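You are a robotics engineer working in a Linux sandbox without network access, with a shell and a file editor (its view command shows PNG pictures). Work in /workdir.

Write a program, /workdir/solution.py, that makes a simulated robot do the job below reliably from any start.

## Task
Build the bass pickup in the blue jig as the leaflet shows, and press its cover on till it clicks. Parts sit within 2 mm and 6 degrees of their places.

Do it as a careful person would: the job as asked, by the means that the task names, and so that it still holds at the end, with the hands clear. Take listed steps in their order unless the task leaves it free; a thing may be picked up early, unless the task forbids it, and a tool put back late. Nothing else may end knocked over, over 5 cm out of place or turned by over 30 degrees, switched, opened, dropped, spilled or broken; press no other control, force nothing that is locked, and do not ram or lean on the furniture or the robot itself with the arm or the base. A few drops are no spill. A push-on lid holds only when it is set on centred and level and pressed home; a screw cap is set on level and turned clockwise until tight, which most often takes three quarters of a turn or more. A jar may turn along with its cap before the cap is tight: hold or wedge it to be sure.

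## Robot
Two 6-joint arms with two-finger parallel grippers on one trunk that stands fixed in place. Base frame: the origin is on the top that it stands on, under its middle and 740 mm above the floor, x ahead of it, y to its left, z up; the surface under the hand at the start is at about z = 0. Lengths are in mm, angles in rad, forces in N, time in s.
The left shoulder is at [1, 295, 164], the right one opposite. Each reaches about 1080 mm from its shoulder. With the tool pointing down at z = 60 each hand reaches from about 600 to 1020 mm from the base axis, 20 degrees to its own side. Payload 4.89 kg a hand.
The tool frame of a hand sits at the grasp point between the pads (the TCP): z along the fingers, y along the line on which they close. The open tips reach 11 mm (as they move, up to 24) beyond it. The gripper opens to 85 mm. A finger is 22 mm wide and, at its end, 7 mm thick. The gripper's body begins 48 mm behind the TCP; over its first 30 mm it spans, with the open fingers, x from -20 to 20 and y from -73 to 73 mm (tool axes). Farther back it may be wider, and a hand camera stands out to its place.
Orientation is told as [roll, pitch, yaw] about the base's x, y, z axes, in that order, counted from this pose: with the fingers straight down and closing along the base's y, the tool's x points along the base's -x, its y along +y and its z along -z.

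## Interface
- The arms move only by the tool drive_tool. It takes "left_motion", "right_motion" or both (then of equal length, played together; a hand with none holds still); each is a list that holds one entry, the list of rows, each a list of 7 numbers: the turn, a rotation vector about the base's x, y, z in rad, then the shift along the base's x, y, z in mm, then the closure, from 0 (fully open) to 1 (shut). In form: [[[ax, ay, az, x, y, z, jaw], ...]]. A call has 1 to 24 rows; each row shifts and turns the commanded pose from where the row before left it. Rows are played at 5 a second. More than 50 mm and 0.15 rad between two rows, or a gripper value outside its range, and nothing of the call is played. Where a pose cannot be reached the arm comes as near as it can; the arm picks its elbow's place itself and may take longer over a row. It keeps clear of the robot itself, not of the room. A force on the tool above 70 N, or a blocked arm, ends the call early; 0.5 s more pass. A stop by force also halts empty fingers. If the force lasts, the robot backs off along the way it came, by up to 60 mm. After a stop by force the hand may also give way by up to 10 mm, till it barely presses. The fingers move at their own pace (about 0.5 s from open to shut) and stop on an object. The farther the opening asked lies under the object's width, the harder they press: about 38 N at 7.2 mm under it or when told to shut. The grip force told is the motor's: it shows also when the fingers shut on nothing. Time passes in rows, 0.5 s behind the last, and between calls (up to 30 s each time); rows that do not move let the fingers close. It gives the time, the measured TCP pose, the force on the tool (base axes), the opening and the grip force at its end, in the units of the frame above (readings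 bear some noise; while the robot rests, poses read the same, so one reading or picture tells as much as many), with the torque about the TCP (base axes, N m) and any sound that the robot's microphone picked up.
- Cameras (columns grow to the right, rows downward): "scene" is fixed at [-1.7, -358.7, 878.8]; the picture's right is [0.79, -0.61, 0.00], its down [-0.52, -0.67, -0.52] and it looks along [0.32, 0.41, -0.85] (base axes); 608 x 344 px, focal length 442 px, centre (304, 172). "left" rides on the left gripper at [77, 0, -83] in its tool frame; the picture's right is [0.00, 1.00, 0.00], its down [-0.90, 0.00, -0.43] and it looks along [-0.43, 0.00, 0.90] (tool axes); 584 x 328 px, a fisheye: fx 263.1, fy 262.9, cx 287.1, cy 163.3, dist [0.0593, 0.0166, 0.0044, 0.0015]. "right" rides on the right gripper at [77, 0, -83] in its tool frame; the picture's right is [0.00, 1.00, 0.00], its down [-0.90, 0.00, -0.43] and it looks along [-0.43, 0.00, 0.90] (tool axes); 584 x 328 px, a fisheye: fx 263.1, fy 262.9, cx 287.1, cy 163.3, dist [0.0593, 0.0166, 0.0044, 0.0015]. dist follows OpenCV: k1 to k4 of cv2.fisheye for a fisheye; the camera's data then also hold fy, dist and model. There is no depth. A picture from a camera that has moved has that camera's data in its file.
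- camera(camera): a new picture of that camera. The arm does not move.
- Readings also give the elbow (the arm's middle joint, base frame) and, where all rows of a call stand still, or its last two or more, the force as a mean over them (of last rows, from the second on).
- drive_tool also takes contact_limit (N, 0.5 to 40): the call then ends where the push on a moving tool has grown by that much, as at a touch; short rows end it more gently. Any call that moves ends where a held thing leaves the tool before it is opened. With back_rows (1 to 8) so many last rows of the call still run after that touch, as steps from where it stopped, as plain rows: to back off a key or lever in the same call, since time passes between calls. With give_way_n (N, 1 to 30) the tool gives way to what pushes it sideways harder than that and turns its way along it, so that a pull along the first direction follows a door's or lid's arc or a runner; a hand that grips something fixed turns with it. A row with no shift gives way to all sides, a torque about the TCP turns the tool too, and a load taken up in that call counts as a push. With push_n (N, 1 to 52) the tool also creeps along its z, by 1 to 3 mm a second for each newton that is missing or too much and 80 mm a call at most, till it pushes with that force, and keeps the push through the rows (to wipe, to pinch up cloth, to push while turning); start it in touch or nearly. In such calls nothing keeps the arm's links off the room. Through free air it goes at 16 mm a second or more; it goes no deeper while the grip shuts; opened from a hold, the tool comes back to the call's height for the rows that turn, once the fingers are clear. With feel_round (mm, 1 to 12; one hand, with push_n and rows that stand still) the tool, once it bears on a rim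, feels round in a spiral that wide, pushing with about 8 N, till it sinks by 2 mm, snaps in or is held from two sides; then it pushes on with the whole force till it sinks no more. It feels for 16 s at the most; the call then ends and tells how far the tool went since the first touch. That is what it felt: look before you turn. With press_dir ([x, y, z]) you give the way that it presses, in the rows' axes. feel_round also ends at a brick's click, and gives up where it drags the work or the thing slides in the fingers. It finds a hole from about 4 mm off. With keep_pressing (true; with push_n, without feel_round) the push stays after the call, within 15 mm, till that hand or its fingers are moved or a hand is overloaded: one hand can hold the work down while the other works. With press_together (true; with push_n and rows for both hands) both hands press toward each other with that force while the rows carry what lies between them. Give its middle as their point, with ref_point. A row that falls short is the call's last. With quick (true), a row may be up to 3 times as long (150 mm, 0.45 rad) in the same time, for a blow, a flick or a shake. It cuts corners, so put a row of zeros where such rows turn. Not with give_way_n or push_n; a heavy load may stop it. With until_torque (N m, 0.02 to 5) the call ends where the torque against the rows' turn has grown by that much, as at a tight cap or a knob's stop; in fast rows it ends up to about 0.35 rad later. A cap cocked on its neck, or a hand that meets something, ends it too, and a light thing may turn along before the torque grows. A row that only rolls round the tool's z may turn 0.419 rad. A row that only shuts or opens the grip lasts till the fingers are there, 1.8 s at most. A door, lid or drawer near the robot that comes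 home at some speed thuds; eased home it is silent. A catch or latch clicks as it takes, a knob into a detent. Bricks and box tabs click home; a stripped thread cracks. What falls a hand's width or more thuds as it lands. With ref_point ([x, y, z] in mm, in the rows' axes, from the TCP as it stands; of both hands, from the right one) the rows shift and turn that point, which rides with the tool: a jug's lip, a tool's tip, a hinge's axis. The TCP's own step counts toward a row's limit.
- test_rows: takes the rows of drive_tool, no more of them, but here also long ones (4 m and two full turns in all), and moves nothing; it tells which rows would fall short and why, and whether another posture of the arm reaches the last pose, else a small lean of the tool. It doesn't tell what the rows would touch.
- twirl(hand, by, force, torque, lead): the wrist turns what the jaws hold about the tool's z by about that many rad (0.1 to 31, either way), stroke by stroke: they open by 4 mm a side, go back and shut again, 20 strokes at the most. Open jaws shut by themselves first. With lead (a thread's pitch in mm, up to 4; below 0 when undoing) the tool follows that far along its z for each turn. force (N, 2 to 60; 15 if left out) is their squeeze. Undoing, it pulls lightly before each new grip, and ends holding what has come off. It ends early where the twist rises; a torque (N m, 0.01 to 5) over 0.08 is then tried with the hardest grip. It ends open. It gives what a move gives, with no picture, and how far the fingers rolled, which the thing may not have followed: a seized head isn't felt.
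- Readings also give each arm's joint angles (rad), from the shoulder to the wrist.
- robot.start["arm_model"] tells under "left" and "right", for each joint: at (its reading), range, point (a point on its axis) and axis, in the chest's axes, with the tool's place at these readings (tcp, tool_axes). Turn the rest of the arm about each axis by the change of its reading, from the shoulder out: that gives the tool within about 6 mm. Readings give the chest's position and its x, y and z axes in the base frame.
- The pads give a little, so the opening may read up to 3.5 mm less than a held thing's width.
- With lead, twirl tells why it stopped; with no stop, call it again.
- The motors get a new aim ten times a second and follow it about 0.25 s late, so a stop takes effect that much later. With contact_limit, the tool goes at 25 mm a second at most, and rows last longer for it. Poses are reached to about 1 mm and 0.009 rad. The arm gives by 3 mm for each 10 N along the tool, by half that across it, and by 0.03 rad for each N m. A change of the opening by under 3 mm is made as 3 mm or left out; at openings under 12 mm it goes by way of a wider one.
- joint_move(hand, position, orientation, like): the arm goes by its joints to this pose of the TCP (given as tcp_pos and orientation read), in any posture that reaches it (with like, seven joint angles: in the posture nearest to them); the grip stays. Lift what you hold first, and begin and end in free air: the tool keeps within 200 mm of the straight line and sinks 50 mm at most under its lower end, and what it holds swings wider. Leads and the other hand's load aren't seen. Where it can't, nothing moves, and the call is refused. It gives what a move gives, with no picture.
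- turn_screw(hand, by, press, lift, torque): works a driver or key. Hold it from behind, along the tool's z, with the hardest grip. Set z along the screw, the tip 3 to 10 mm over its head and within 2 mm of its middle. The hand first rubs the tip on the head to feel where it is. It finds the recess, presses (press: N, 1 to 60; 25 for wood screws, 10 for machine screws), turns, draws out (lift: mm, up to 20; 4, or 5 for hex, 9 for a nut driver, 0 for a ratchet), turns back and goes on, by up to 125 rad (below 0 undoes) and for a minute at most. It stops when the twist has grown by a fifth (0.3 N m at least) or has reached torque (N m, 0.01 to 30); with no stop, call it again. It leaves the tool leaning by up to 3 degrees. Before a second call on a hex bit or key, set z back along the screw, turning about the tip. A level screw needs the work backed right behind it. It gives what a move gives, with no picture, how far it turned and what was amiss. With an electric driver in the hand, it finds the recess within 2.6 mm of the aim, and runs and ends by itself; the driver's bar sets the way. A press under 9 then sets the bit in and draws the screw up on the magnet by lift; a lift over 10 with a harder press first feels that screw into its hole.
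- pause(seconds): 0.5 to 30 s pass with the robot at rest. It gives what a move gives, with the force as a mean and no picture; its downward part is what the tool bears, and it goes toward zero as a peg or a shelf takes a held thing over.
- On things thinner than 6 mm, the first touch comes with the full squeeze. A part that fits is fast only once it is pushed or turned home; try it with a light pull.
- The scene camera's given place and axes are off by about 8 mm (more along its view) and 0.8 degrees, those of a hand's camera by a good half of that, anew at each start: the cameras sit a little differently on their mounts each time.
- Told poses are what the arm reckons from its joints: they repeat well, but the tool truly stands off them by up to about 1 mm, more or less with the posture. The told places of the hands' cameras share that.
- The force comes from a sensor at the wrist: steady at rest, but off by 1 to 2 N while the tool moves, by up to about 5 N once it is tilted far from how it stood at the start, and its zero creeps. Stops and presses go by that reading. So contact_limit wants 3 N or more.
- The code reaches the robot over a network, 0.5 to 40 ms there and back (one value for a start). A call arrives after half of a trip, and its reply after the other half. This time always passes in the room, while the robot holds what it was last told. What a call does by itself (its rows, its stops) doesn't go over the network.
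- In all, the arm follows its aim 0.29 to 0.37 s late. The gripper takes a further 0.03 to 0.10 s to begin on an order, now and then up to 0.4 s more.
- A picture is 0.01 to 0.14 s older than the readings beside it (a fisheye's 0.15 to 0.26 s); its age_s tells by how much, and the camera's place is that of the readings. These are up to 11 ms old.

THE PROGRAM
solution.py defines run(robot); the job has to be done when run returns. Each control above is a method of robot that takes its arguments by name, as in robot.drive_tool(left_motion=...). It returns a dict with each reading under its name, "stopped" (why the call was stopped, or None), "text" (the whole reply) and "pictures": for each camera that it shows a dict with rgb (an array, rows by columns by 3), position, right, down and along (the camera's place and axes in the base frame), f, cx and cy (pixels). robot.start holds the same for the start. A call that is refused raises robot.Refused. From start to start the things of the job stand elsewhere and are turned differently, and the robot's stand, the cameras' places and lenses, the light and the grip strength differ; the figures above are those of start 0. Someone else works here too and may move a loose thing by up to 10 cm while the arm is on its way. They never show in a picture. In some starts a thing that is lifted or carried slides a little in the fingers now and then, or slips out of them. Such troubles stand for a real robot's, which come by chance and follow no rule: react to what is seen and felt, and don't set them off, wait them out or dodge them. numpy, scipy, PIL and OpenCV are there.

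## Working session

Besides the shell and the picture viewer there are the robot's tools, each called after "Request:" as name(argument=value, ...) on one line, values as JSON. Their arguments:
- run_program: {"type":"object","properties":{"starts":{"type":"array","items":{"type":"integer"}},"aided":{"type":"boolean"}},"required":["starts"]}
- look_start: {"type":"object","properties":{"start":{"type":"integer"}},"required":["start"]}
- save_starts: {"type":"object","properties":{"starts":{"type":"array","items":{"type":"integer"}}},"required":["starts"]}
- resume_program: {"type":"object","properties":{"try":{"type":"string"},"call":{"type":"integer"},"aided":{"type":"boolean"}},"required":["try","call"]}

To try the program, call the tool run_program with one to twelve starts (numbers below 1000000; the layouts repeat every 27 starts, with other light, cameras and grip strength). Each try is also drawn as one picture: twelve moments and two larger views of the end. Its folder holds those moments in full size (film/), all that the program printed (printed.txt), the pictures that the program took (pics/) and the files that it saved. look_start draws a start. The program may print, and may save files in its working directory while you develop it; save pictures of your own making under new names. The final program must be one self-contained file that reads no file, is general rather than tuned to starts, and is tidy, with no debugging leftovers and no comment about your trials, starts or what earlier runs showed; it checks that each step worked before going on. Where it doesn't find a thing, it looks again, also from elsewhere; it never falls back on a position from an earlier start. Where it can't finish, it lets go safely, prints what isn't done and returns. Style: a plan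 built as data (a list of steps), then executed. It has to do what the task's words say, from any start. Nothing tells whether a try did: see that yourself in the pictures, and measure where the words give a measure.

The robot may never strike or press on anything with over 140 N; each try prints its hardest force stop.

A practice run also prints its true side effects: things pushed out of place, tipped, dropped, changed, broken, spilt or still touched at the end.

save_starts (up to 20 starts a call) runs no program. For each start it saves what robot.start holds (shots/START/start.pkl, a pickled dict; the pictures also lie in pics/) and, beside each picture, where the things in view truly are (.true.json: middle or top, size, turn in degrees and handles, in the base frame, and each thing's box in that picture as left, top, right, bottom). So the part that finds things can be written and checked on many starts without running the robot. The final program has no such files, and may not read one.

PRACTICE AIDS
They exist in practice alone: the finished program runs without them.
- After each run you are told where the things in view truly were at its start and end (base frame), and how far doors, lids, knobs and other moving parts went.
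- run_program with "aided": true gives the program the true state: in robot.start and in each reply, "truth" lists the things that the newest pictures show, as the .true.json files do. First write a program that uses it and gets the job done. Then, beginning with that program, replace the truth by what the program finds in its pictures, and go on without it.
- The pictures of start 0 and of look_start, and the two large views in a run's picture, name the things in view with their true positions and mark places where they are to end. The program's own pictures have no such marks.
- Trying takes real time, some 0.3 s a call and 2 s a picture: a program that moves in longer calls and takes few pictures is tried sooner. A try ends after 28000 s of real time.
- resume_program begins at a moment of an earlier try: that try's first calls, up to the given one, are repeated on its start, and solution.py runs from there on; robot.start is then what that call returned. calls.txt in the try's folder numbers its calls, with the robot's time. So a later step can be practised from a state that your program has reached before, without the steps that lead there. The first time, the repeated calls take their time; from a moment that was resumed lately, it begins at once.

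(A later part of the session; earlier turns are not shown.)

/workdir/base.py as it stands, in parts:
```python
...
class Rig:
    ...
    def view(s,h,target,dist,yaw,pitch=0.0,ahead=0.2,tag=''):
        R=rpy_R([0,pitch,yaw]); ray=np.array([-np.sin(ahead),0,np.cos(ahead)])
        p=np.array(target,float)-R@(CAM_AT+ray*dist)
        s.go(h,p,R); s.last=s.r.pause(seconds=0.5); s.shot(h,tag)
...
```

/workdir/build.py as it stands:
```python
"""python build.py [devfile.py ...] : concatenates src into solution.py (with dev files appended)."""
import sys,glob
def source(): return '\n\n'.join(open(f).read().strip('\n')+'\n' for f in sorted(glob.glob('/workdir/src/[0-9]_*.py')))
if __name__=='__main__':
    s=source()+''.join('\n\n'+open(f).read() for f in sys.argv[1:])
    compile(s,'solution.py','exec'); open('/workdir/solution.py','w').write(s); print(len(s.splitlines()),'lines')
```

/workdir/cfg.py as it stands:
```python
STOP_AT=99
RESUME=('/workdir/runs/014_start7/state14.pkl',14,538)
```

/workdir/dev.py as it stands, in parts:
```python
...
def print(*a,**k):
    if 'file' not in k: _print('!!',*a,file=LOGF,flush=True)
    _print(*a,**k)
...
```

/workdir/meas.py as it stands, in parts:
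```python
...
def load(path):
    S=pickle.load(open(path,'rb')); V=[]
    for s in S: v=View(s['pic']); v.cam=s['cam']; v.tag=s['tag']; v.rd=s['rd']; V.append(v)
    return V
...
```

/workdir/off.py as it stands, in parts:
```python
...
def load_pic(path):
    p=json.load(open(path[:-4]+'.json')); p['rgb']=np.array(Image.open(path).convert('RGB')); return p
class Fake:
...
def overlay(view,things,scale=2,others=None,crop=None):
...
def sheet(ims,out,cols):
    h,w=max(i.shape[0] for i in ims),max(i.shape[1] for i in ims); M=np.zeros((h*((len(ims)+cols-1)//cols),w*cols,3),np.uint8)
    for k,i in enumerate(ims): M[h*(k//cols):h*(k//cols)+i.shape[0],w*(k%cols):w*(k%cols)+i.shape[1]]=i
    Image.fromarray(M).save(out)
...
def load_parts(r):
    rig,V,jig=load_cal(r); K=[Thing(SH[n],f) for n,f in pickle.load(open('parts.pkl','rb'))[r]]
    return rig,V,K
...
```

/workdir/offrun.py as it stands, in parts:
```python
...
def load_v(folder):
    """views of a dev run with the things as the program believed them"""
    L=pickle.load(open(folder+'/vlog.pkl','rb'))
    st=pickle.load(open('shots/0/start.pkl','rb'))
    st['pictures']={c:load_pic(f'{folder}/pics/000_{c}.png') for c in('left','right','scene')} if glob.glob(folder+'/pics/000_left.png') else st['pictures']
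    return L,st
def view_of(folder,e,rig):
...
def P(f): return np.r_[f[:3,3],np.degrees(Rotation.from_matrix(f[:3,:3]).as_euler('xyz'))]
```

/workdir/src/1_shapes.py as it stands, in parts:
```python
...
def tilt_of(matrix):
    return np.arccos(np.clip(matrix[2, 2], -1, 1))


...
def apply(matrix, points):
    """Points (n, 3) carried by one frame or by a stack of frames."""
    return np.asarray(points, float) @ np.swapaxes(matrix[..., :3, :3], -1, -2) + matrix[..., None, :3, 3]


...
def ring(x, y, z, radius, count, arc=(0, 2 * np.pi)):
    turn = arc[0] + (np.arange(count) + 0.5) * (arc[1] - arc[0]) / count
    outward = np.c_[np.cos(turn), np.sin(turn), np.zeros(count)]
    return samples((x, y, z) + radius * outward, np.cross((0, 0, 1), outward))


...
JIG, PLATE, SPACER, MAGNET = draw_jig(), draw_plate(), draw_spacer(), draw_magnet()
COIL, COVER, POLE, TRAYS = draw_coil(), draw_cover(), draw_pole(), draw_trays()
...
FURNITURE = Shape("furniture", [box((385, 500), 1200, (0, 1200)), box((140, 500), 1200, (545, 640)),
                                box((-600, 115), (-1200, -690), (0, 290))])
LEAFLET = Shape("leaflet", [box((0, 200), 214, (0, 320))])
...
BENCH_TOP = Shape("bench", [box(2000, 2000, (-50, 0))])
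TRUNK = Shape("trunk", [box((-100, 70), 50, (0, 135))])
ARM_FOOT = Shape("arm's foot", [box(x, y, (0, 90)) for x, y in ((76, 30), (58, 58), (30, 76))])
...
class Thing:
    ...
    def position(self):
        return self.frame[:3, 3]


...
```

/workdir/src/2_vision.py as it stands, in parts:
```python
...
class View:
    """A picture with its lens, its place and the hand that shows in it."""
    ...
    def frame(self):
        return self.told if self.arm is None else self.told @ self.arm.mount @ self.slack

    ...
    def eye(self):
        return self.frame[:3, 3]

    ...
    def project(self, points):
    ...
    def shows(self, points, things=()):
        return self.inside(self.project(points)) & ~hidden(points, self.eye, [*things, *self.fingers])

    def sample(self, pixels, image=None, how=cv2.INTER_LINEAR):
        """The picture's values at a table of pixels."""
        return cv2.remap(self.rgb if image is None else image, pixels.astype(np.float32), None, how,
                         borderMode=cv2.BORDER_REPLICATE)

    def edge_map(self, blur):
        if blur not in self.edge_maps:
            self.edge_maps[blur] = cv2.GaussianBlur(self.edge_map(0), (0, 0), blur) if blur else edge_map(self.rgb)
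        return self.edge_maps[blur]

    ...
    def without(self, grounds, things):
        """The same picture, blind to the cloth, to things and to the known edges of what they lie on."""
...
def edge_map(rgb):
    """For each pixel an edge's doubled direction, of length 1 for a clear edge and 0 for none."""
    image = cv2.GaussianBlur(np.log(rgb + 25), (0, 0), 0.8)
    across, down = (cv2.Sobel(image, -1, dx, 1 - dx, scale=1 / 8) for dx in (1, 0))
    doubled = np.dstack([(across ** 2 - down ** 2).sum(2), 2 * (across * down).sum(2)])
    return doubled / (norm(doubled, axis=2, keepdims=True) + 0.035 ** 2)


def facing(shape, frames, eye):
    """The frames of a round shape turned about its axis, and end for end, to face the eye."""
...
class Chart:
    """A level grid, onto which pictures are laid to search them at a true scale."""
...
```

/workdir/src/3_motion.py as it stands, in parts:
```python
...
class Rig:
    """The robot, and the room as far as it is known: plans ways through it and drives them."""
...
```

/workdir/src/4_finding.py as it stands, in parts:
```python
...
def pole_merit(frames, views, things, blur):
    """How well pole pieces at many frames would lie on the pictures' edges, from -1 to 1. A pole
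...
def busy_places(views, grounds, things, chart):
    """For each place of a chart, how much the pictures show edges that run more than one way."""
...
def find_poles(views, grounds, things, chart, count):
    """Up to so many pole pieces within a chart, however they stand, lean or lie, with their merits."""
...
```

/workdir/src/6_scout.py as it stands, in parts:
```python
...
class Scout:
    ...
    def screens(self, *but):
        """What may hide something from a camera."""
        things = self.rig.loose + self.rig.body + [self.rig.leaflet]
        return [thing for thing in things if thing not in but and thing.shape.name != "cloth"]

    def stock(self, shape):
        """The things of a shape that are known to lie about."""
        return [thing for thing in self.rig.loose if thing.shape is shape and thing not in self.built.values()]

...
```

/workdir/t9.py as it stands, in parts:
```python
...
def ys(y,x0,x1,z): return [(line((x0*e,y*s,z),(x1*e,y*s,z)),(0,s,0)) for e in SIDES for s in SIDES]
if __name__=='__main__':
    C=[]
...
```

```bash
cd /workdir && echo "STOP_AT=99" > cfg.py && ls runs; python summ.py runs/014; python summ.py runs/011;  python summ.py runs/015; cat offrun.py t17.py off.py
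```

```text
003_start0
004_start0
005_start0
006_start0
007_start0
007_start7
008_start27
008_start28
008_start31
008_start39
008_start41
008_start44
008_start46
008_start47
008_start50
008_start52
009_start0
010_start0
011_start0
012_start1
012_start12
012_start19
012_start7
013_start0
014_start1
014_start12
014_start19
014_start7
015_start7
014_start1 last step 0 END calls 194 cpu 49 | 
      [baseplate: the baseplate slipped out of the fingers] 0search(m1) 0search(m1) 
    FAIL <run_path>.Trouble: there is no baseplate that a hand can take
014_start7 last step 14 END calls 735 cpu 85 | 7slide[0.52 0.5 ] 7slide[0.53 0.5 ] 7x 7slide[0.34 0.32] 7x 7slide[0.51 0.52] 8slide[0.5  0.61] 9slide[0.35 0.33] 9slide[0.3  0.52] 10sd 11slide[0.25 0.39] 11slide[0.53 0.59] 13sd 13slide[0.6  0.69] 14L 14sd 
      [near pole piece 3: the fingers missed the pole piece] 14search(m0) 14L 14sd 14L 14sd 14L 14sd 14L 14sd 
    FAIL <run_path>.Trouble: the near pole piece 3 could not be fitted
014_start12 last step 15 END calls 615 cpu 80 | 7slide[0.54 0.6 ] 8slide[0.45 0.48] 8slide[0.41 0.47] 9slide[0.39 0.48] 9slide[0.51 0.48] 10slide[0.34 0.52] 10slide[0.49 0.48] 11slide[0.35 0.5 ] 12look? 13slide[0.48 0.37] 14sd 14slide[0.39 0.4 ] 14slide[0.45 0.42] 15sd 
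      [near pole piece 4: the fingers missed the pole piece] 15search(m0) 15sd 15sd 15sd 15sd 
    FAIL <run_path>.Trouble: the near pole piece 4 could not be fitted
014_start19 last step 16 END calls 643 cpu 82 | 0L 7slide[0.44 0.43] 7slide[0.41 0.55] 8slide[0.46 0.54] 8slide[0.44 0.58] 9slide[0.41 0.55] 9slide[0.46 0.5 ] 10slide[0.48 0.15] 10slide[0.34 0.54] 11slide[0.25 0.19] 11slide[0.4  0.45] 12slide[0.47 0.62] 12slide[0.51 0.64] 13slide[0.47 0.46] 13slide[0.31 0.58] 14slide[0.56 0.25] 14slide[0.4  0.51] 16sd 16sd 16sd 16sd 16sd 16sd 
    FAIL <run_path>.Trouble: the near pole piece 5 could not be fitted
011_start0 last step 17  seat #536 True [-0.8  -0.21  0.    0.   | 2x 6x 6x 16x 16x 17:snap
015_start7 last step 15 END calls 923 cpu 49 | 14sd 14x 14x 14x 14x 14x 14x 14x 14x 
      [near pole piece 3: the pole piece did not go in] 14sd 15sd 
      [near pole piece 4: the pole piece has rolled away] 15search(m0) 
      [near pole piece 4: the fingers missed the pole piece] 15search(m0) 
      [near pole piece 4: the pole piece is no longer where it was] 15search(m0) 
      [near pole piece 4: the pole piece is no longer where it was] 15search(m0) 
      [near pole piece 4: the fingers missed the pole piece] 15search(m0) 
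      [near pole piece 4: the fingers missed the pole piece] 15search(m0) 
      [near pole piece 4: the fingers missed the pole piece] 15search(m0) 
      [near pole piece 4: the fingers missed the pole piece] 15search(m0) 
      [near pole piece 4: the pole piece is no longer where it was] 15search(m0) 
    FAIL <run_path>.Trouble: the near pole piece 4 could not be fitted
from off import *
SH.update({'pole piece':POLE})
def load_v(folder):
    """views of a dev run with the things as the program believed them"""
    L=pickle.load(open(folder+'/vlog.pkl','rb'))
    st=pickle.load(open('shots/0/start.pkl','rb'))
    st['pictures']={c:load_pic(f'{folder}/pics/000_{c}.png') for c in('left','right','scene')} if glob.glob(folder+'/pics/000_left.png') else st['pictures']
    return L,st
def view_of(folder,e,rig):
    if 'pic' in e:
        arm=copy.copy(rig.arms[e['arm']]); arm.mount=e['mount']; p=dict(e['pic']); p['rgb']=cv2.imdecode(p['rgb'],1); v=View(p,arm,e['opening'])
        T=[Thing(SH[n],f) for n,f,h,b in e['things']]
        for t,(n,f,h,b) in zip(T,e['things']): t.held,t.built=h,b
        return v,T
    cams=[int(l.split()[0]) for l in open(folder+'/calls.txt') if 'camera' in l]
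    f=[x for x in sorted(glob.glob(folder+'/pics/*.png')) if '/000_' not in x][cams.index(e['call'])]
    arm=copy.copy(rig.arms[e['arm']]); arm.mount=e['mount']
    v=View(load_pic(f),arm,e['opening'])
    T=[Thing(SH[n],f) for n,f,h,b in e['things']]
    for t,(n,f,h,b) in zip(T,e['things']): t.held,t.built=h,b
    return v,T
def P(f): return np.r_[f[:3,3],np.degrees(Rotation.from_matrix(f[:3,:3]).as_euler('xyz'))]
from offrun import *
# crops round the nearest pole / held pole, plain and with overlay
d=sys.argv[1]; calls=[int(c) for c in sys.argv[2].split(',')]; h=int(sys.argv[3]) if len(sys.argv)>3 else 30; sc=int(sys.argv[4]) if len(sys.argv)>4 else 4
L,st=load_v(d); rig=Rig(Fake(pickle.load(open('shots/0/start.pkl','rb'))))
ims=[]
for e in L:
    if e['call'] in calls:
        v,T=view_of(d,e,rig); held=[t for t in T if t.held]
        p=(held or [min((t for t in T if t.shape is POLE),key=lambda t:norm(t.position-spot(v.hand,(0,0,-70))))])[0]
        ims.append(np.vstack([overlay(v,[],sc,crop=(p.position,h)),overlay(v,[p],sc,others=T,crop=(p.position,h))]))
sheet(ims,'v/a.png',min(6,len(ims)))
"""offline helpers"""
import pickle,json,glob,time,sys
import build
from PIL import Image
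exec(build.source())
np.set_printoptions(suppress=True,precision=2,linewidth=160)
def load_pic(path):
    p=json.load(open(path[:-4]+'.json')); p['rgb']=np.array(Image.open(path).convert('RGB')); return p
class Fake:
    class Refused(Exception): pass
    def __init__(s,start):
        s.start=start; s.rd=dict(start); s.rd['text']=''; s.rd['stopped']=None
    def test_rows(s,**k): return {'text':''}
    def drive_tool(s,**k):
        for n in('left','right'):
            for r in k.get(n+'_motion',[[]])[0]:
                F=frame(*s.rd[n+'_tcp_pos'],*s.rd[n+'_orientation']); F[:3,3]+=r[3:6]; F[:3,:3]=Rotation.from_rotvec(r[:3]).as_matrix()@F[:3,:3]
                p=pose_of(F); s.rd[n+'_tcp_pos']=p[:3]; s.rd[n+'_orientation']=p[3:]; s.rd[n+'_width']=85*(1-r[6])
        return dict(s.rd)
def truth(s):
    seen={}
    for c in ['scene','left','right']:
        for t in json.load(open(f'shots/{s}/pics/000_{c}.true.json'))['things']: seen[(t['name'],tuple(t['centre']))]=t
    return list(seen.values())
def load_run(folder):
    L=pickle.load(open(folder+'/log.pkl','rb')); st=L['start']
    st['pictures']={c:load_pic(f'{folder}/pics/000_{c}.png') for c in('left','right','scene')}
    rig=Rig(Fake(st)); files=[f for f in sorted(glob.glob(folder+'/pics/*.png')) if '/000_' not in f]
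    views=[]
    for f,(tag,name,w) in zip(files,L['log']):
        v=View(load_pic(f),rig.arms[name],w); v.tag=tag; v.file=f; views.append(v)
    rig.set_bench(L['bench'])
    return rig,views,L
def overlay(view,things,scale=2,others=None,crop=None):
    im=cv2.resize(view.rgb.clip(0,255).astype(np.uint8),None,fx=scale,fy=scale,interpolation=cv2.INTER_CUBIC)
    for t in things:
        e,pl=visible_edges(t,view,things if others is None else others)
        if len(e):
            for p in view.project(apply(pl,e[:,:3])): cv2.circle(im,tuple(int(x) for x in np.round((p+.5)*scale-.5)),1 if scale>2 else 0,(255,0,255) if t.shape is not POLE else (0,255,0),-1)
    if crop is not None:
        c=(view.project(np.array(crop[0],float))*scale).astype(int); h=int(crop[1]*scale)
        im=np.pad(im,((h,h),(h,h),(0,0))); c=np.clip(c,0,[im.shape[1]-2*h-1,im.shape[0]-2*h-1]); im=im[c[1]:c[1]+2*h,c[0]:c[0]+2*h]
    return im
def sheet(ims,out,cols):
    h,w=max(i.shape[0] for i in ims),max(i.shape[1] for i in ims); M=np.zeros((h*((len(ims)+cols-1)//cols),w*cols,3),np.uint8)
    for k,i in enumerate(ims): M[h*(k//cols):h*(k//cols)+i.shape[0],w*(k%cols):w*(k%cols)+i.shape[1]]=i
    Image.fromarray(M).save(out)
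RUNS=['runs/007_start7']+sorted(glob.glob('runs/008_start*'))
def num(r): return int(r.split('start')[-1])
def load_cal(r):
    rig,V,L=load_run(r); m,j,t,sl=pickle.load(open('cal.pkl','rb'))[r]; rig.arms['right'].mount=m; rig.set_bench(t)
    for v,s in zip(V,sl): v.slack=s
    return rig,V,Thing(JIG,j)
SH={s.name:s for s in(JIG,PLATE,SPACER,MAGNET,COIL,COVER)}
def load_parts(r):
    rig,V,jig=load_cal(r); K=[Thing(SH[n],f) for n,f in pickle.load(open('parts.pkl','rb'))[r]]
    return rig,V,K
def true_poles(r): return [t for t in truth(num(r)%27) if 'pole' in t['name']]
```

```bash
cd /workdir && cat > t18.py <<'E'
from offrun import *
rig=Rig(Fake(pickle.load(open('shots/0/start.pkl','rb'))))
ims=[]
for d,n in (('runs/011_start0',3),('runs/014_start7',3),('runs/014_start12',3),('runs/014_start19',3),('runs/015_start7',3)):
    L,st=load_v(d); E=[e for e in L if e['tag']=='sight' and any(h and s=='pole piece' for s,f,h,b in e['things'])]
    print(d,len(E))
    for k in np.linspace(0,len(E)-1,n).astype(int):
        e=E[k]; v,T=view_of(d,e,rig); p=[t for t in T if t.held][0]
        ims.append(overlay(v,[],6,crop=(p.position+[0,0,3],24))); print(e['call'],P(e['grip']))
sheet(ims,'v/a.png',5)
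E
python t18.py
```

```text
runs/011_start0 24
270 [  0.88   0.39 -29.64   0.     1.02   0.  ]
392 [ -0.37   0.51 -28.89  -0.    10.61   0.  ]
502 [  0.55   0.31 -28.43  -0.02  13.46  -0.  ]
runs/014_start7 16
322 [  0.56   0.29 -28.73   0.    -0.72  -0.  ]
398 [ -2.89   0.44 -28.52   0.01   3.28   0.  ]
529 [  0.56   0.28 -28.99   0.02 -11.72  -0.  ]
runs/014_start12 16
299 [ -0.15   0.48 -28.88  -0.    -0.52   0.  ]
382 [  0.08   0.46 -28.02  -0.02  -1.64  -0.  ]
505 [  0.31   0.57 -28.83  -0.    -0.29   0.  ]
runs/014_start19 18
318 [ -0.42  -0.23 -29.22   0.    -0.58   0.  ]
426 [ -0.23  -0.18 -29.08  -0.     0.14   0.  ]
535 [  1.07  -0.13 -29.18   0.02 -11.43   0.  ]
runs/015_start7 11
566 [  0.17   0.2  -28.56  -0.02  -0.02   0.  ]
600 [ -0.58   0.28 -28.6   -0.01   0.35  -0.  ]
652 [  0.21   0.23 -28.8    0.01  -0.75  -0.  ]
```

View /workdir/v/a.png

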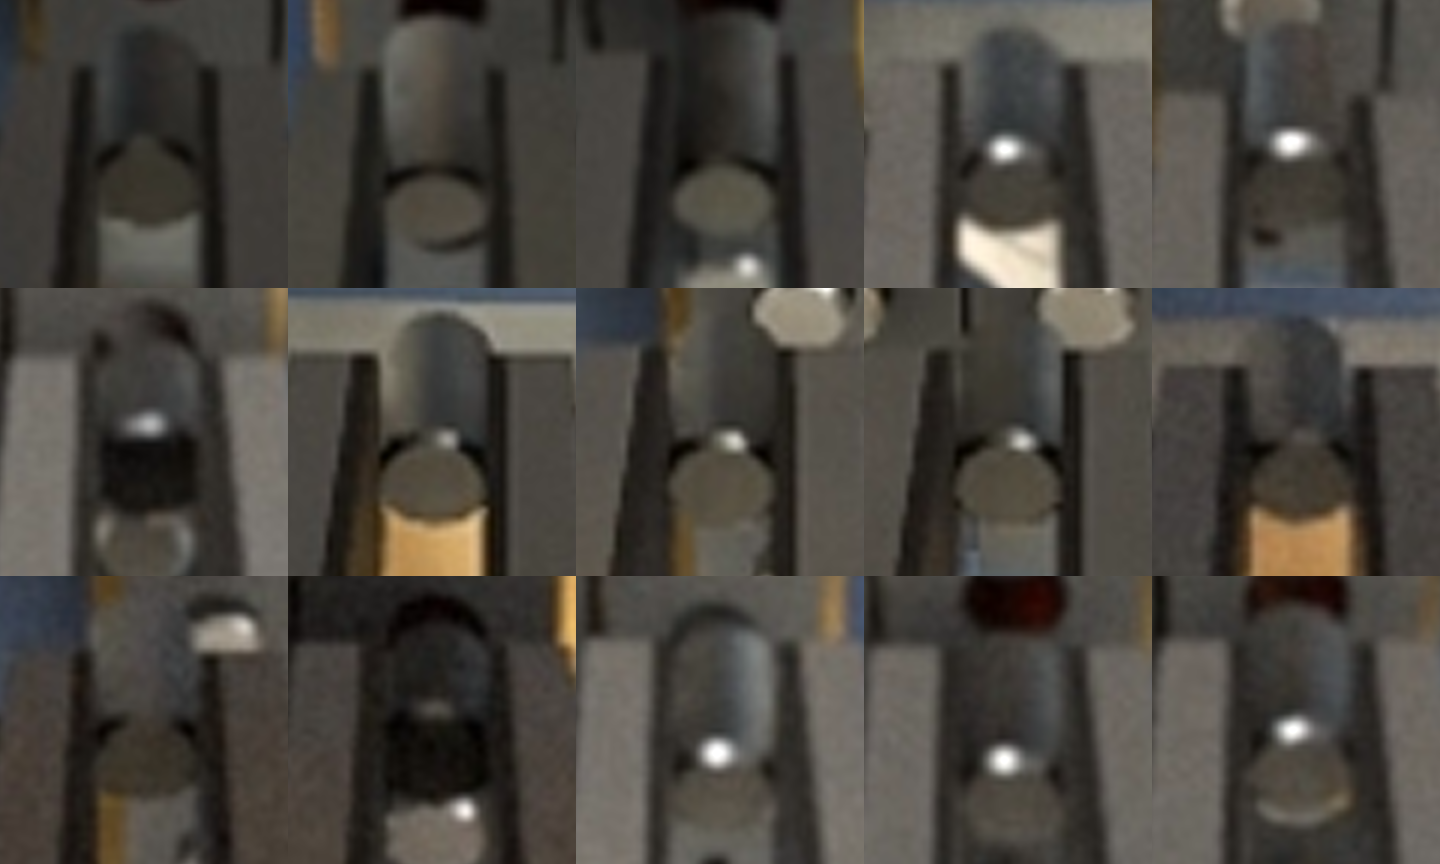

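```bash
cd /workdir && grep -v '^   #' runs/015_start7/log.txt | sed -n '30,70p' | cut -c1-200; ls runs/015_start7/pics | wc -l; grep -n camera runs/015_start7/calls.txt | awk '{print $1}' | tr '\n' ' ' | cut -c1-1500; cat t5.py
```

```text
 insert True (0, 0) err [ 0.59 -0.04  0.31] [-0.24 -0.05 -0.03] lowest 0.0
 seat #663 True [-0.  0.  0.  0.  0. -0.] [ 0.4 -1.5]
== 15 near pole piece 4 after call 663 t=880.7 cpu=16
   test: right hand would fall short: row 6, 7, 8 (row 6: the arm would meet the robot's body; short by 24.0 mm and 0.0 rad; no clear posture reaches the last pose from here)
   test: right hand would fall short: row 6, 7, 8 (row 6: the arm would meet the robot's body; short by 27.0 mm and 0.0 rad; no clear posture reaches the last pose from here)
 grasp right at [ 190.56 -394.71    4.75   90.    105.  ] cost 43.0 [ 199.65 -392.27   26.59   -0.     42.97   15.  ] 19.0 30.0 False
 confirm #668 pole piece True [ 189.88 -395.21    4.75   90.     99.27] 0.59
 set_down [ 231.19 -195.33   57.16    0.     -0.08   -0.15]
 inspect False [ 239.16 -195.1     4.75   90.     89.98]
!! near pole piece 4: the pole piece has rolled away
 inspect False [ 240.48 -195.1     4.75   90.     90.  ]
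   test: right hand would fall short: row 3 (row 3: the arm would meet the robot's body; short by 37.0 mm and 0.279 rad; no clear posture reaches the last pose from here; it does with the tool turned 
 inspect False [ 237.66 -195.1     4.75   90.     87.99]
 inspect True [ 297.83 -306.43   18.38    0.     14.32  176.28]
 search pole piece [ 239.16 -195.1     4.75] missing 0 [array([ 297.83, -306.43,   18.38,    0.  ,   14.32,  176.28])]
 grasp right at [ 297.83 -306.43   18.38    0.     14.32  176.28] cost 11.8 [ 300.46 -306.6    44.65    0.      5.73   -3.72] 9.5 20.5 False
 confirm #732 pole piece True [ 297.66 -306.43   18.38    0.     14.32  176.28] 0.23
!! near pole piece 4: the fingers missed the pole piece
 inspect False [ 260.83 -337.58   18.31   -0.     12.72   54.45]
 search pole piece [ 297.66 -306.43   18.38] missing 0 [array([ 299.16, -336.25,   17.5 ,    0.  ,    0.  ,    0.  ])]
 grasp right at [ 299.16 -336.25   17.5     0.      0.      0.  ] cost 2.9 [ 299.16 -330.51   45.82    0.     11.46   90.  ] 9.5 20.5 True
 confirm #757 pole piece False [ 299.16 -336.25   17.5     0.      0.      0.  ] 0.11
!! near pole piece 4: the pole piece is no longer where it was
 inspect True [ 299.16 -368.93   17.5     0.      0.      0.  ]
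 search pole piece [ 299.16 -336.25   17.5 ] missing 0 [array([ 299.16, -368.93,   17.5 ,    0.  ,    0.  ,    0.  ])]
 grasp right at [ 299.16 -368.93   17.5     0.      0.      0.  ] cost 2.9 [ 301.35 -363.62   45.82    0.     11.46   67.5 ] 9.5 20.5 True
 confirm #777 pole piece False [ 299.16 -368.93   17.5     0.      0.      0.  ] 0.12
!! near pole piece 4: the pole piece is no longer where it was
   test: right hand would fall short: row 4 (row 4: the arm would meet the robot's body; short by 29.0 mm and 0.209 rad; no clear posture reaches the last pose from here; it does with the tool turned 
   test: right hand would fall short: row 3 (row 3: the arm would meet the robot's body; short by 13.0 mm and 0.332 rad; no clear posture reaches the last pose from here; it does with the tool turned 
 inspect False [ 259.81 -401.25   18.44    0.     15.93   29.53]
 search pole piece [ 299.16 -368.93   17.5 ] missing 0 [array([ 299.16, -400.25,   17.5 ,    0.  ,    0.  ,    0.  ])]
 grasp right at [ 299.16 -400.25   17.5     0.      0.      0.  ] cost 2.9 [ 304.9  -400.25   45.82    0.     11.46    0.  ] 9.5 20.5 True
 confirm #799 pole piece True [ 297.13 -402.28   17.5     0.      0.      0.  ] 0.23
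!! near pole piece 4: the fingers missed the pole piece
 search pole piece [ 297.13 -402.28   17.5 ] missing 0 [array([ 299.31, -432.45,   17.5 ,    0.  ,    0.  ,    0.  ])]
 grasp right at [ 299.31 -432.45   17.5     0.      0.      0.  ] cost 2.9 [ 301.5  -437.76   45.82   -0.     11.46  -67.5 ] 9.5 20.5 True
 confirm #818 pole piece True [ 298.28 -432.13   17.5     0.      0.      0.  ] 0.23
!! near pole piece 4: the fingers missed the pole piece
   test: right hand would fall short: row 4 (row 4: the arm would meet the robot's body; short by 23.0 mm and 0.157 rad; no clear posture reaches the last pose from here; it does with the tool turned 
   test: right hand would fall short: row 3 (row 3: the arm would meet the robot's body; short by 17.0 mm and 0.436 rad; another posture of the arm reaches the last pose)
160
6:6 9:9 12:12 15:15 18:18 22:22 25:25 28:28 31:31 34:34 37:37 58:58 61:61 64:64 67:67 70:70 73:73 76:76 79:79 82:82 85:85 88:88 97:97 100:100 112:112 115:115 124:124 126:126 140:140 143:143 152:152 154:154 169:169 172:172 181:181 183:183 197:197 200:200 209:209 211:211 224:224 227:227 236:236 238:238 251:251 254:254 263:263 265:265 279:279 282:282 291:291 293:293 308:308 311:311 320:320 322:322 324:324 326:326 334:334 336:336 344:344 346:346 355:355 358:358 367:367 369:369 371:371 380:380 383:383 392:392 394:394 396:396 398:398 407:407 410:410 426:426 435:435 437:437 447:447 450:450 459:459 461:461 463:463 465:465 474:474 477:477 486:486 488:488 497:497 500:500 516:516 525:525 527:527 529:529 538:538 541:541 557:557 566:566 568:568 576:576 584:584 592:592 600:600 608:608 616:616 624:624 641:641 650:650 652:652 663:663 668:668 684:684 687:687 691:691 694:694 698:698 701:701 704:704 707:707 711:711 714:714 717:717 720:720 723:723 726:726 729:729 732:732 741:741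 744:744 748:748 751:751 754:754 757:757 761:761 764:764 768:768 771:771 774:774 777:777 781:781 784:784 788:788 791:791 796:796 799:799 808:808 811:811 815:815 818:818 827:827 830:830 834:834 837:837 842:842 845:845 850:850 853:853 862:862 865:865 870:870 873:873 876:876 879:879 888:888 891:891 895:895 898:898 901:901 904:904 908:908 911:911 915:915 918:918 923:923 
from off import *
out={}
for r in RUNS:
    rig,V,K=load_parts(r); S=[v for v in V if v.tag=='right']; t=time.time()
    K=K+[rig.leaflet]+rig.body
    ch=Chart(spot(rig.bench.frame,(-50,-230,0))[:2],(240,170),2)
    F=find_poles(S,[rig.bench],K,ch,10); T=true_poles(r); line=''
    for m,p in F:
        q=min(T,key=lambda q:norm(p.position-q['centre'])); e=p.position-q['centre']; tl=np.degrees(tilt_of(p.frame))
        line+=f' {m:.2f}'+((f'[{norm(e[:2]):.1f},{e[2]:.0f}]'+(f't{tl:.0f}/{q["tilt"]}' if abs(tl)>1 or q['tilt'] else '')) if norm(e)<6 else f'?t{tl:.0f}')
    print(num(r),line,round(time.time()-t,1)); out[r]=[(m,p.frame) for m,p in F]
pickle.dump(out,open('poles.pkl','wb'))
```

```bash
cd /workdir && ls runs/015_start7/pics | head -20 | tr '\n' ' '; ls runs/015_start7/pics/*.png | wc -l; cat > t19.py <<'E'
from offrun import *
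d='runs/015_start7'
cams=[int(l.split()[0]) for l in open(d+'/calls.txt') if 'camera' in l and int(l.split()[0])>538]
fs=[x for x in sorted(glob.glob(d+'/pics/*.png')) if '/000_' not in x]; print(len(cams),len(fs),fs[:3])
L,st=load_v(d); rig=Rig(Fake(pickle.load(open('shots/0/start.pkl','rb')))); arm=rig.arms['right']; arm.mount=L[-1]['mount']
fs=fs[-len(cams):]
ims=[]
for c in (684,687,691,694,698,701,704,707,711,714):
    v=View(load_pic(fs[cams.index(c)]),arm,85)
    ims.append(overlay(v,[],4,crop=([239,-195,4.75],36))); print(c,v.eye)
sheet(ims,'v/a.png',5)
E
python t19.py
```

```text
586_right.json 586_right.png 589_right.json 589_right.png 606_right.json 606_right.png 615_right.json 615_right.png 617_right.json 617_right.png 625_right.json 625_right.png 634_right.json 634_right.png 642_right.json 642_right.png 650_right.json 650_right.png 658_right.json 658_right.png 80
79 80 ['runs/015_start7/pics/586_right.png', 'runs/015_start7/pics/589_right.png', 'runs/015_start7/pics/606_right.png']
684 [ 201.36 -197.88  146.92]
687 [ 242.29 -232.65  147.03]
691 [ 237.66 -197.48  195.58]
694 [ 241.48 -195.37  195.49]
698 [ 235.41 -193.49  194.88]
701 [ 203.27 -198.98  147.62]
704 [ 243.59 -232.63  147.72]
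707 [ 328.67 -200.17  195.17]
711 [ 235.83 -287.1   194.48]
714 [ 148.06 -199.08  194.67]
```

View /workdir/v/a.png

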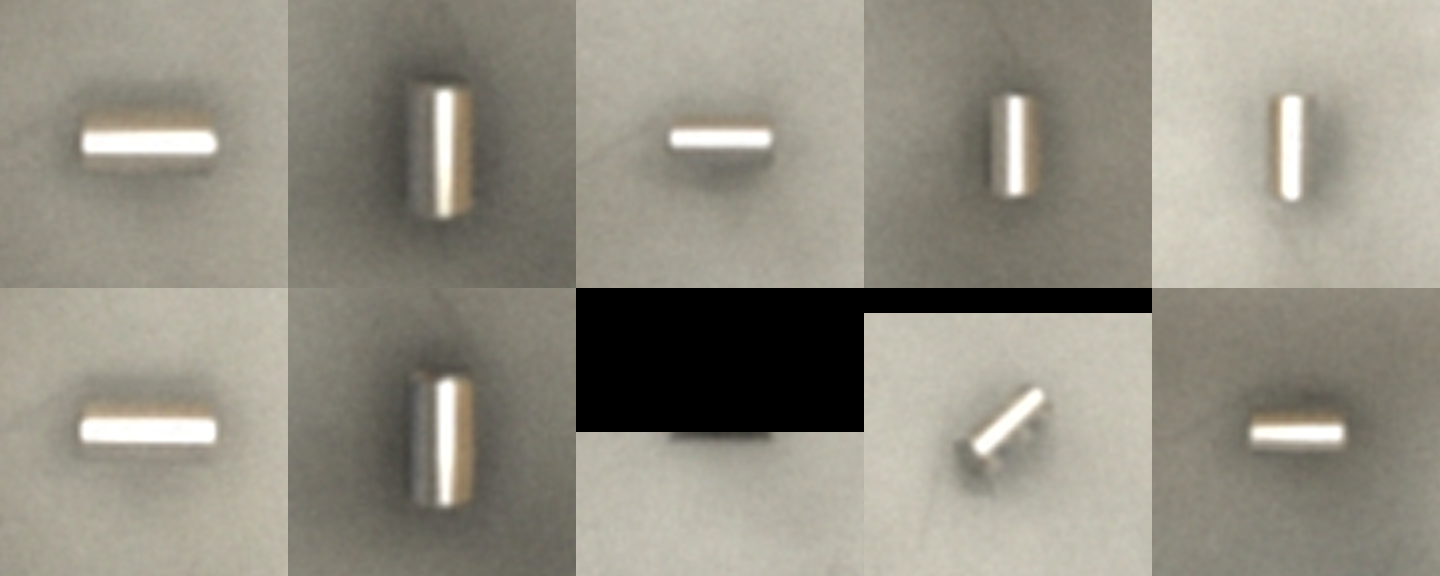

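```bash
cd /workdir && cat > t20.py <<'E'
from offrun import *
d='runs/015_start7'
cams=[int(l.split()[0]) for l in open(d+'/calls.txt') if 'camera' in l and int(l.split()[0])>538]
fs=[x for x in sorted(glob.glob(d+'/pics/*.png')) if '/000_' not in x]
L,st=load_v(d); rig=Rig(Fake(pickle.load(open('shots/0/start.pkl','rb')))); arm=rig.arms['right']; arm.mount=L[-1]['mount']
fs=fs[-len(cams):]
src=open('dev.py').read()
import io
SHAPES={s.name:s for s in (JIG,PLATE,SPACER,MAGNET,COIL,COVER,POLE,TRAYS,FURNITURE,LEAFLET,BENCH_TOP,TRUNK,ARM_FOOT)}
def load_state(path):
    class U(pickle.Unpickler):
        def persistent_load(s,p): return None if p=='robot' else SHAPES[p[1:]] if p[0]=='S' else globals()[p[1:]]
    job=U(open(path,'rb')).load()
    for v in job.views: v.rgb=cv2.imdecode(v.rgb,1).astype(np.float32)
    return job
job=load_state(d+'/state15.pkl')
def V(c): return View(load_pic(fs[cams.index(c)]),arm,85)
if __name__=='__main__':
    vs=[V(684),V(687)]
    others=[t for t in job.screens() if t.shape is not POLE]
    F=find_poles(vs,[job.rig.bench],others,Chart((239,-195),(12,12),1.5),1)
    for m,p in F: print(m,P(p.frame))
    for y in (-196,-195,-194):
      fr=np.array([frame(x,y,4.75,np.pi/2,0,0) for x in np.arange(235,245,1.)])
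      for v in vs: print(y,pole_merit(fr,[v],[],0.8))
    sheet([overlay(v,[F[0][1]],6,crop=([239,-195,4.75],30)) for v in vs]+[cv2.resize(np.dstack([norm(v.edge_map(0),axis=2)*255]*3).astype(np.uint8)[int(c[1])-30:int(c[1])+30,int(c[0])-30:int(c[0])+30],None,fx=6,fy=6) for v in vs for c in [v.project(np.array([239,-195,4.75]))]],'v/a.png',4)
E
python t20.py
```

```text
-196 [0.24 0.24 0.19 0.15 0.15 0.14 0.16 0.16 0.1  0.09]
-196 [0.24 0.24 0.3  0.38 0.33 0.31 0.29 0.22 0.2  0.17]
-195 [0.34 0.33 0.3  0.28 0.28 0.27 0.29 0.28 0.19 0.15]
-195 [0.31 0.32 0.39 0.47 0.42 0.37 0.34 0.25 0.23 0.2 ]
-194 [0.26 0.25 0.22 0.21 0.21 0.19 0.21 0.21 0.14 0.1 ]
-194 [0.29 0.26 0.3  0.36 0.33 0.33 0.32 0.25 0.23 0.2 ]Traceback (most recent call last):
  File "/workdir/t20.py", line 26, in <module>
    sheet([overlay(v,[F[0][1]],6,crop=([239,-195,4.75],30)) for v in vs]+[cv2.resize(np.dstack([norm(v.edge_map(0),axis=2)*255]*3).astype(np.uint8)[int(c[1])-30:int(c[1])+30,int(c[0])-30:int(c[0])+30],None,fx=6,fy=6) for v in vs for c in [v.project(np.array([239,-195,4.75]))]],'v/a.png',4)
                      ~^^^
IndexError: list index out of range
```

View /workdir/v/a.png

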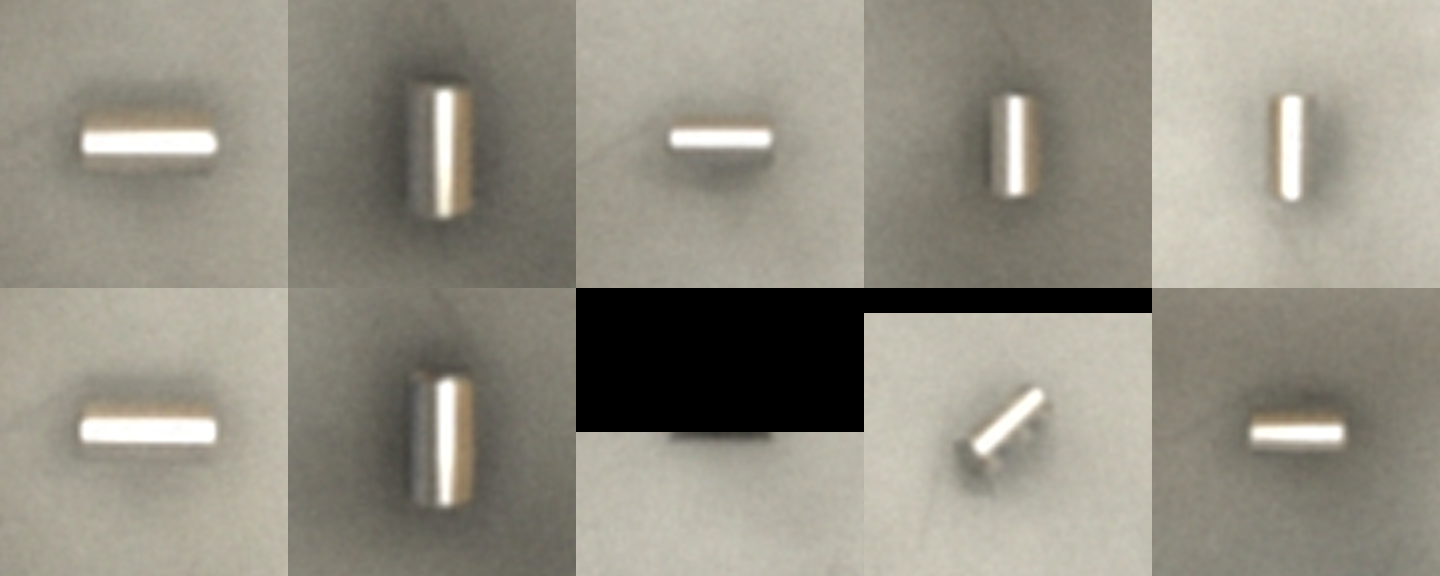

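```bash
cd /workdir && cat > t21.py <<'E'
from t20 import *
# saturation at true poles (survey views), at false ones
def sat(view):
    r,g,b=np.moveaxis(np.log(cv2.GaussianBlur(view.rgb,(0,0),0.7)+12),2,0); return (r-b).astype(np.float32)
def body(fr,view):
    f=facing(POLE,fr[None],view.eye)[0]
    top=apply(f,ring(0,0,9.5,2,6)[:,:3]); side=apply(f,[(4.75,0,z) for z in np.linspace(-6,6,6)])
    s=sat(view); return [np.median(view.sample(view.project(p)[None],s)) for p in (top,side)]
PO=pickle.load(open('poles.pkl','rb'))
for r in RUNS:
    rig,Vs,K=load_parts(r); S=[v for v in Vs if v.tag=='right']; K=K+[rig.leaflet]+rig.body
    up=[];other=[]
    for m,f in PO[r][:10]:
        vs=[v for v in S if norm(v.eye-f[:3,3])<300 and v.shows(f[None,:3,3],K)[0]]
        a=np.array([body(f,v) for v in vs])
        if tilt_of(f)<.05: up+=list(a[:,0])
        else: print('   ',num(r),'tilt',round(np.degrees(tilt_of(f))),'top',a[:,0],'side',a[:,1])
    wood=np.median([v.sample(v.project(apply(rig.bench.frame,[(-85,-205+y,12.5) for y in(-48,-16,16,48)]))[None],sat(v)) for v in S[5:9]])
    print(num(r),'upright top pct',np.percentile(up,[5,50,90,97,100]),'wood',round(wood,2))
for f,cs in ((frame(299.16,-336.25,17.5),(741,744,748,751,754,757)),(frame(299.16,-368.93,17.5),(761,764,768,771,774,777)),(frame(297.83,-306.43,18.38,0,.25,3.07),(726,729,732))):
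    print([np.round(body(f,V(c)),2) for c in cs])
E
python t21.py
```

```text
    7 tilt 90 top [0.55 0.48 0.08 0.14 0.23 0.24] side [0.12 0.14 0.06 0.07 0.09 0.08]
    7 tilt 90 top [0.12 0.07 0.08 0.09] side [0.08 0.02 0.02 0.07]
    7 tilt 59 top [0.69 0.68 0.63 0.63] side [0.2  0.19 0.1  0.07]
7 upright top pct [0.   0.15 0.19 0.2  0.21] wood 0.55
    27 tilt 30 top [0.11 0.17 0.14 0.09 0.08 0.08] side [0.07 0.08 0.08 0.1  0.49 0.08]
27 upright top pct [-0.01  0.11  0.17  0.19  0.2 ] wood 0.53
    28 tilt 90 top [0.21 0.27 0.3  0.3 ] side [0.17 0.19 0.25 0.22]
28 upright top pct [0.07 0.2  0.29 0.31 0.32] wood 0.65
    31 tilt 90 top [0.25 0.1  0.09 0.2  0.27 0.21] side [0.13 0.11 0.09 0.09 0.13 0.1 ]
    31 tilt 90 top [0.17 0.17 0.19 0.15 0.12] side [0.07 0.05 0.08 0.13 0.14]
31 upright top pct [0.02 0.13 0.19 0.2  0.2 ] wood 0.57
    39 tilt 42 top [0.49 0.24 0.19 0.3  0.15] side [0.08 0.07 0.14 0.11 0.1 ]
    39 tilt 90 top [0.18 0.28 0.49 0.57 0.53] side [0.1  0.1  0.1  0.12 0.13]
39 upright top pct [0.   0.11 0.16 0.17 0.21] wood 0.53
    41 tilt 15 top [0.24 0.09 0.16 0.16 0.29] side [0.7  0.5  0.82 0.77 0.84]
    41 tilt 90 top [0.15 0.18 0.23 0.16] side [0.1  0.19 0.17 0.1 ]
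    41 tilt 25 top [0.64 0.59 0.63 0.59] side [0.76 0.69 0.56 0.44]
41 upright top pct [0.01 0.14 0.21 0.22 0.22] wood 0.57
    44 tilt 90 top [0.16 0.13 0.11 0.09 0.12] side [0.04 0.02 0.12 0.11 0.04]
44 upright top pct [0.   0.09 0.17 0.18 0.21] wood 0.53
    46 tilt 17 top [0.35 0.25 0.29 0.3  0.31 0.06] side [0.93 0.83 0.82 0.86 0.85 0.8 ]
    46 tilt 90 top [0.23 0.18 0.22 0.25 0.19 0.18] side [0.04 0.02 0.09 0.04 0.11 0.18]
46 upright top pct [0.   0.22 0.29 0.32 0.34] wood 0.63
47 upright top pct [0.   0.18 0.24 0.25 0.27] wood 0.6
    50 tilt 61 top [0.62 0.65 0.59 0.63] side [0.02 0.02 0.05 0.03]
50 upright top pct [0.   0.1  0.15 0.17 0.18] wood 0.5
    52 tilt 90 top [0.16 0.1  0.09 0.14 0.2 ] side [0.11 0.14 0.13 0.13 0.18]
52 upright top pct [0.   0.08 0.17 0.19 0.2 ] wood 0.47
[array([0.41, 0.55], dtype=float32), array([0.41, 0.55], dtype=float32), array([0.42, 0.53], dtype=float32), array([0.73, 0.67], dtype=float32), array([0.69, 0.56], dtype=float32), array([0.66, 0.52], dtype=float32)]
[array([0.43, 0.6 ], dtype=float32), array([0.41, 0.54], dtype=float32), array([0.45, 0.54], dtype=float32), array([0.6 , 0.52], dtype=float32), array([0.71, 0.62], dtype=float32), array([0.69, 0.54], dtype=float32)]
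[array([0.44, 0.58], dtype=float32), array([0.73, 0.63], dtype=float32), array([0.61, 0.66], dtype=float32)]
```

```bash
cd /workdir && cat > t22.py <<'E'
from t20 import *
others=[t for t in job.screens() if t.shape is not POLE]; B=job.rig.bench
print([P(t.frame)[:3] for t in job.stock(POLE)])
for cs in ((691,694,698),(726,729),(741,744,748),(751,754),(761,764,768),(771,774),(732,757,777),(799,818),(827,830,834)):
    vs=[V(c) for c in cs]; t=time.time()
    F=find_poles(vs,[B],others,Chart((270,-320),(70,150),2),1)
    print(cs,[tuple(v.eye.round().astype(int).tolist()) for v in vs],round(time.time()-t,1)); print('     ',[(round(float(m),2),p.position[:2].round().astype(int).tolist(),round(np.degrees(tilt_of(p.frame)))) for m,p in F])
vs=[V(c).without([B],others) for c in (684,687)]
print(busy_places(vs,[B],others,Chart((239,-195),(12,12),3)))
sheet([overlay(V(c),[B],2) for c in (751,757)],'v/a.png',1)
E
python t22.py
```

```text
[array([ 426.03, -468.38,    4.75]), array([ 190.56, -394.71,    4.75])]
(691, 694, 698) [(238, -197, 196), (241, -195, 195), (235, -193, 195)] 1.0
      [(0.35, [240, -195], 90), (0.34, [258, -325], 0)]
(726, 729) [(258, -308, 165), (298, -342, 165)] 1.2
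      [(0.35, [241, -197], 90), (0.34, [297, -368], 25), (0.32, [259, -368], 22), (0.19, [262, -338], 0), (0.16, [298, -338], 0)]
(741, 744, 748) [(297, -309, 195), (301, -308, 195), (295, -306, 195)] 2.2
      [(0.49, [299, -399], 25), (0.48, [299, -369], 21), (0.47, [260, -368], 22), (0.42, [261, -338], 13), (0.41, [263, -422], 0), (0.41, [299, -336], 0), (0.35, [240, -196], 90)]
(751, 754) [(223, -342, 160), (263, -375, 160)] 1.3
      [(0.32, [296, -400], 25), (0.3, [240, -198], 90), (0.29, [258, -399], 21), (0.21, [298, -370], 22), (0.15, [260, -371], 0)]
(761, 764, 768) [(298, -339, 195), (301, -337, 195), (295, -335, 195)] 2.0
      [(0.48, [299, -431], 25), (0.47, [299, -401], 19), (0.46, [260, -400], 22), (0.4, [260, -369], 16), (0.4, [263, -425], 0), (0.39, [299, -368], 0), (0.35, [240, -197], 90)]
(771, 774) [(261, -373, 160), (301, -408, 160)] 0.8
      [(0.29, [260, -432], 19), (0.29, [298, -431], 23)]
(732, 757, 777) [(236, -306, 178), (302, -382, 184), (284, -411, 184)] 2.0
      [(0.31, [240, -196], 90), (0.23, [299, -434], 19), (0.22, [260, -433], 20), (0.19, [336, -274], 0), (0.18, [340, -343], 90), (0.17, [300, -402], 0), (0.17, [258, -306], 0)]
(799, 818) [(254, -403, 184), (279, -392, 184)] 1.4
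      [(0.36, [298, -434], 17), (0.34, [259, -433], 13), (0.29, [297, -402], 0), (0.28, [299, -371], 11), (0.28, [260, -402], 0), (0.27, [298, -340], 17), (0.19, [239, -197], 90)]
(827, 830, 834) [(298, -436, 195), (302, -434, 195), (296, -433, 194)] 1.8
      [(0.38, [300, -342], 25), (0.38, [300, -372], 19), (0.38, [260, -434], 13), (0.34, [260, -372], 22), (0.34, [299, -403], 11), (0.31, [260, -342], 25), (0.28, [299, -434], 0)]
[[0.23 0.24 0.23 0.22 0.23 0.26 0.29 0.3  0.26]
 [0.26 0.29 0.27 0.22 0.22 0.26 0.34 0.37 0.3 ]
 [0.37 0.45 0.36 0.23 0.19 0.26 0.41 0.49 0.37]
 [0.5  0.65 0.44 0.21 0.15 0.25 0.48 0.62 0.45]
 [0.53 0.69 0.44 0.22 0.17 0.27 0.49 0.63 0.45]
 [0.48 0.52 0.36 0.24 0.22 0.29 0.45 0.49 0.35]
 [0.36 0.34 0.29 0.26 0.25 0.29 0.37 0.36 0.28]
 [0.27 0.26 0.25 0.25 0.26 0.27 0.29 0.27 0.24]
 [0.24 0.24 0.22 0.23 0.25 0.26 0.27 0.24 0.22]]<sys>:0: UserWarning: Gimbal lock detected. Setting third angle to zero since it is not possible to uniquely determine all angles.
```

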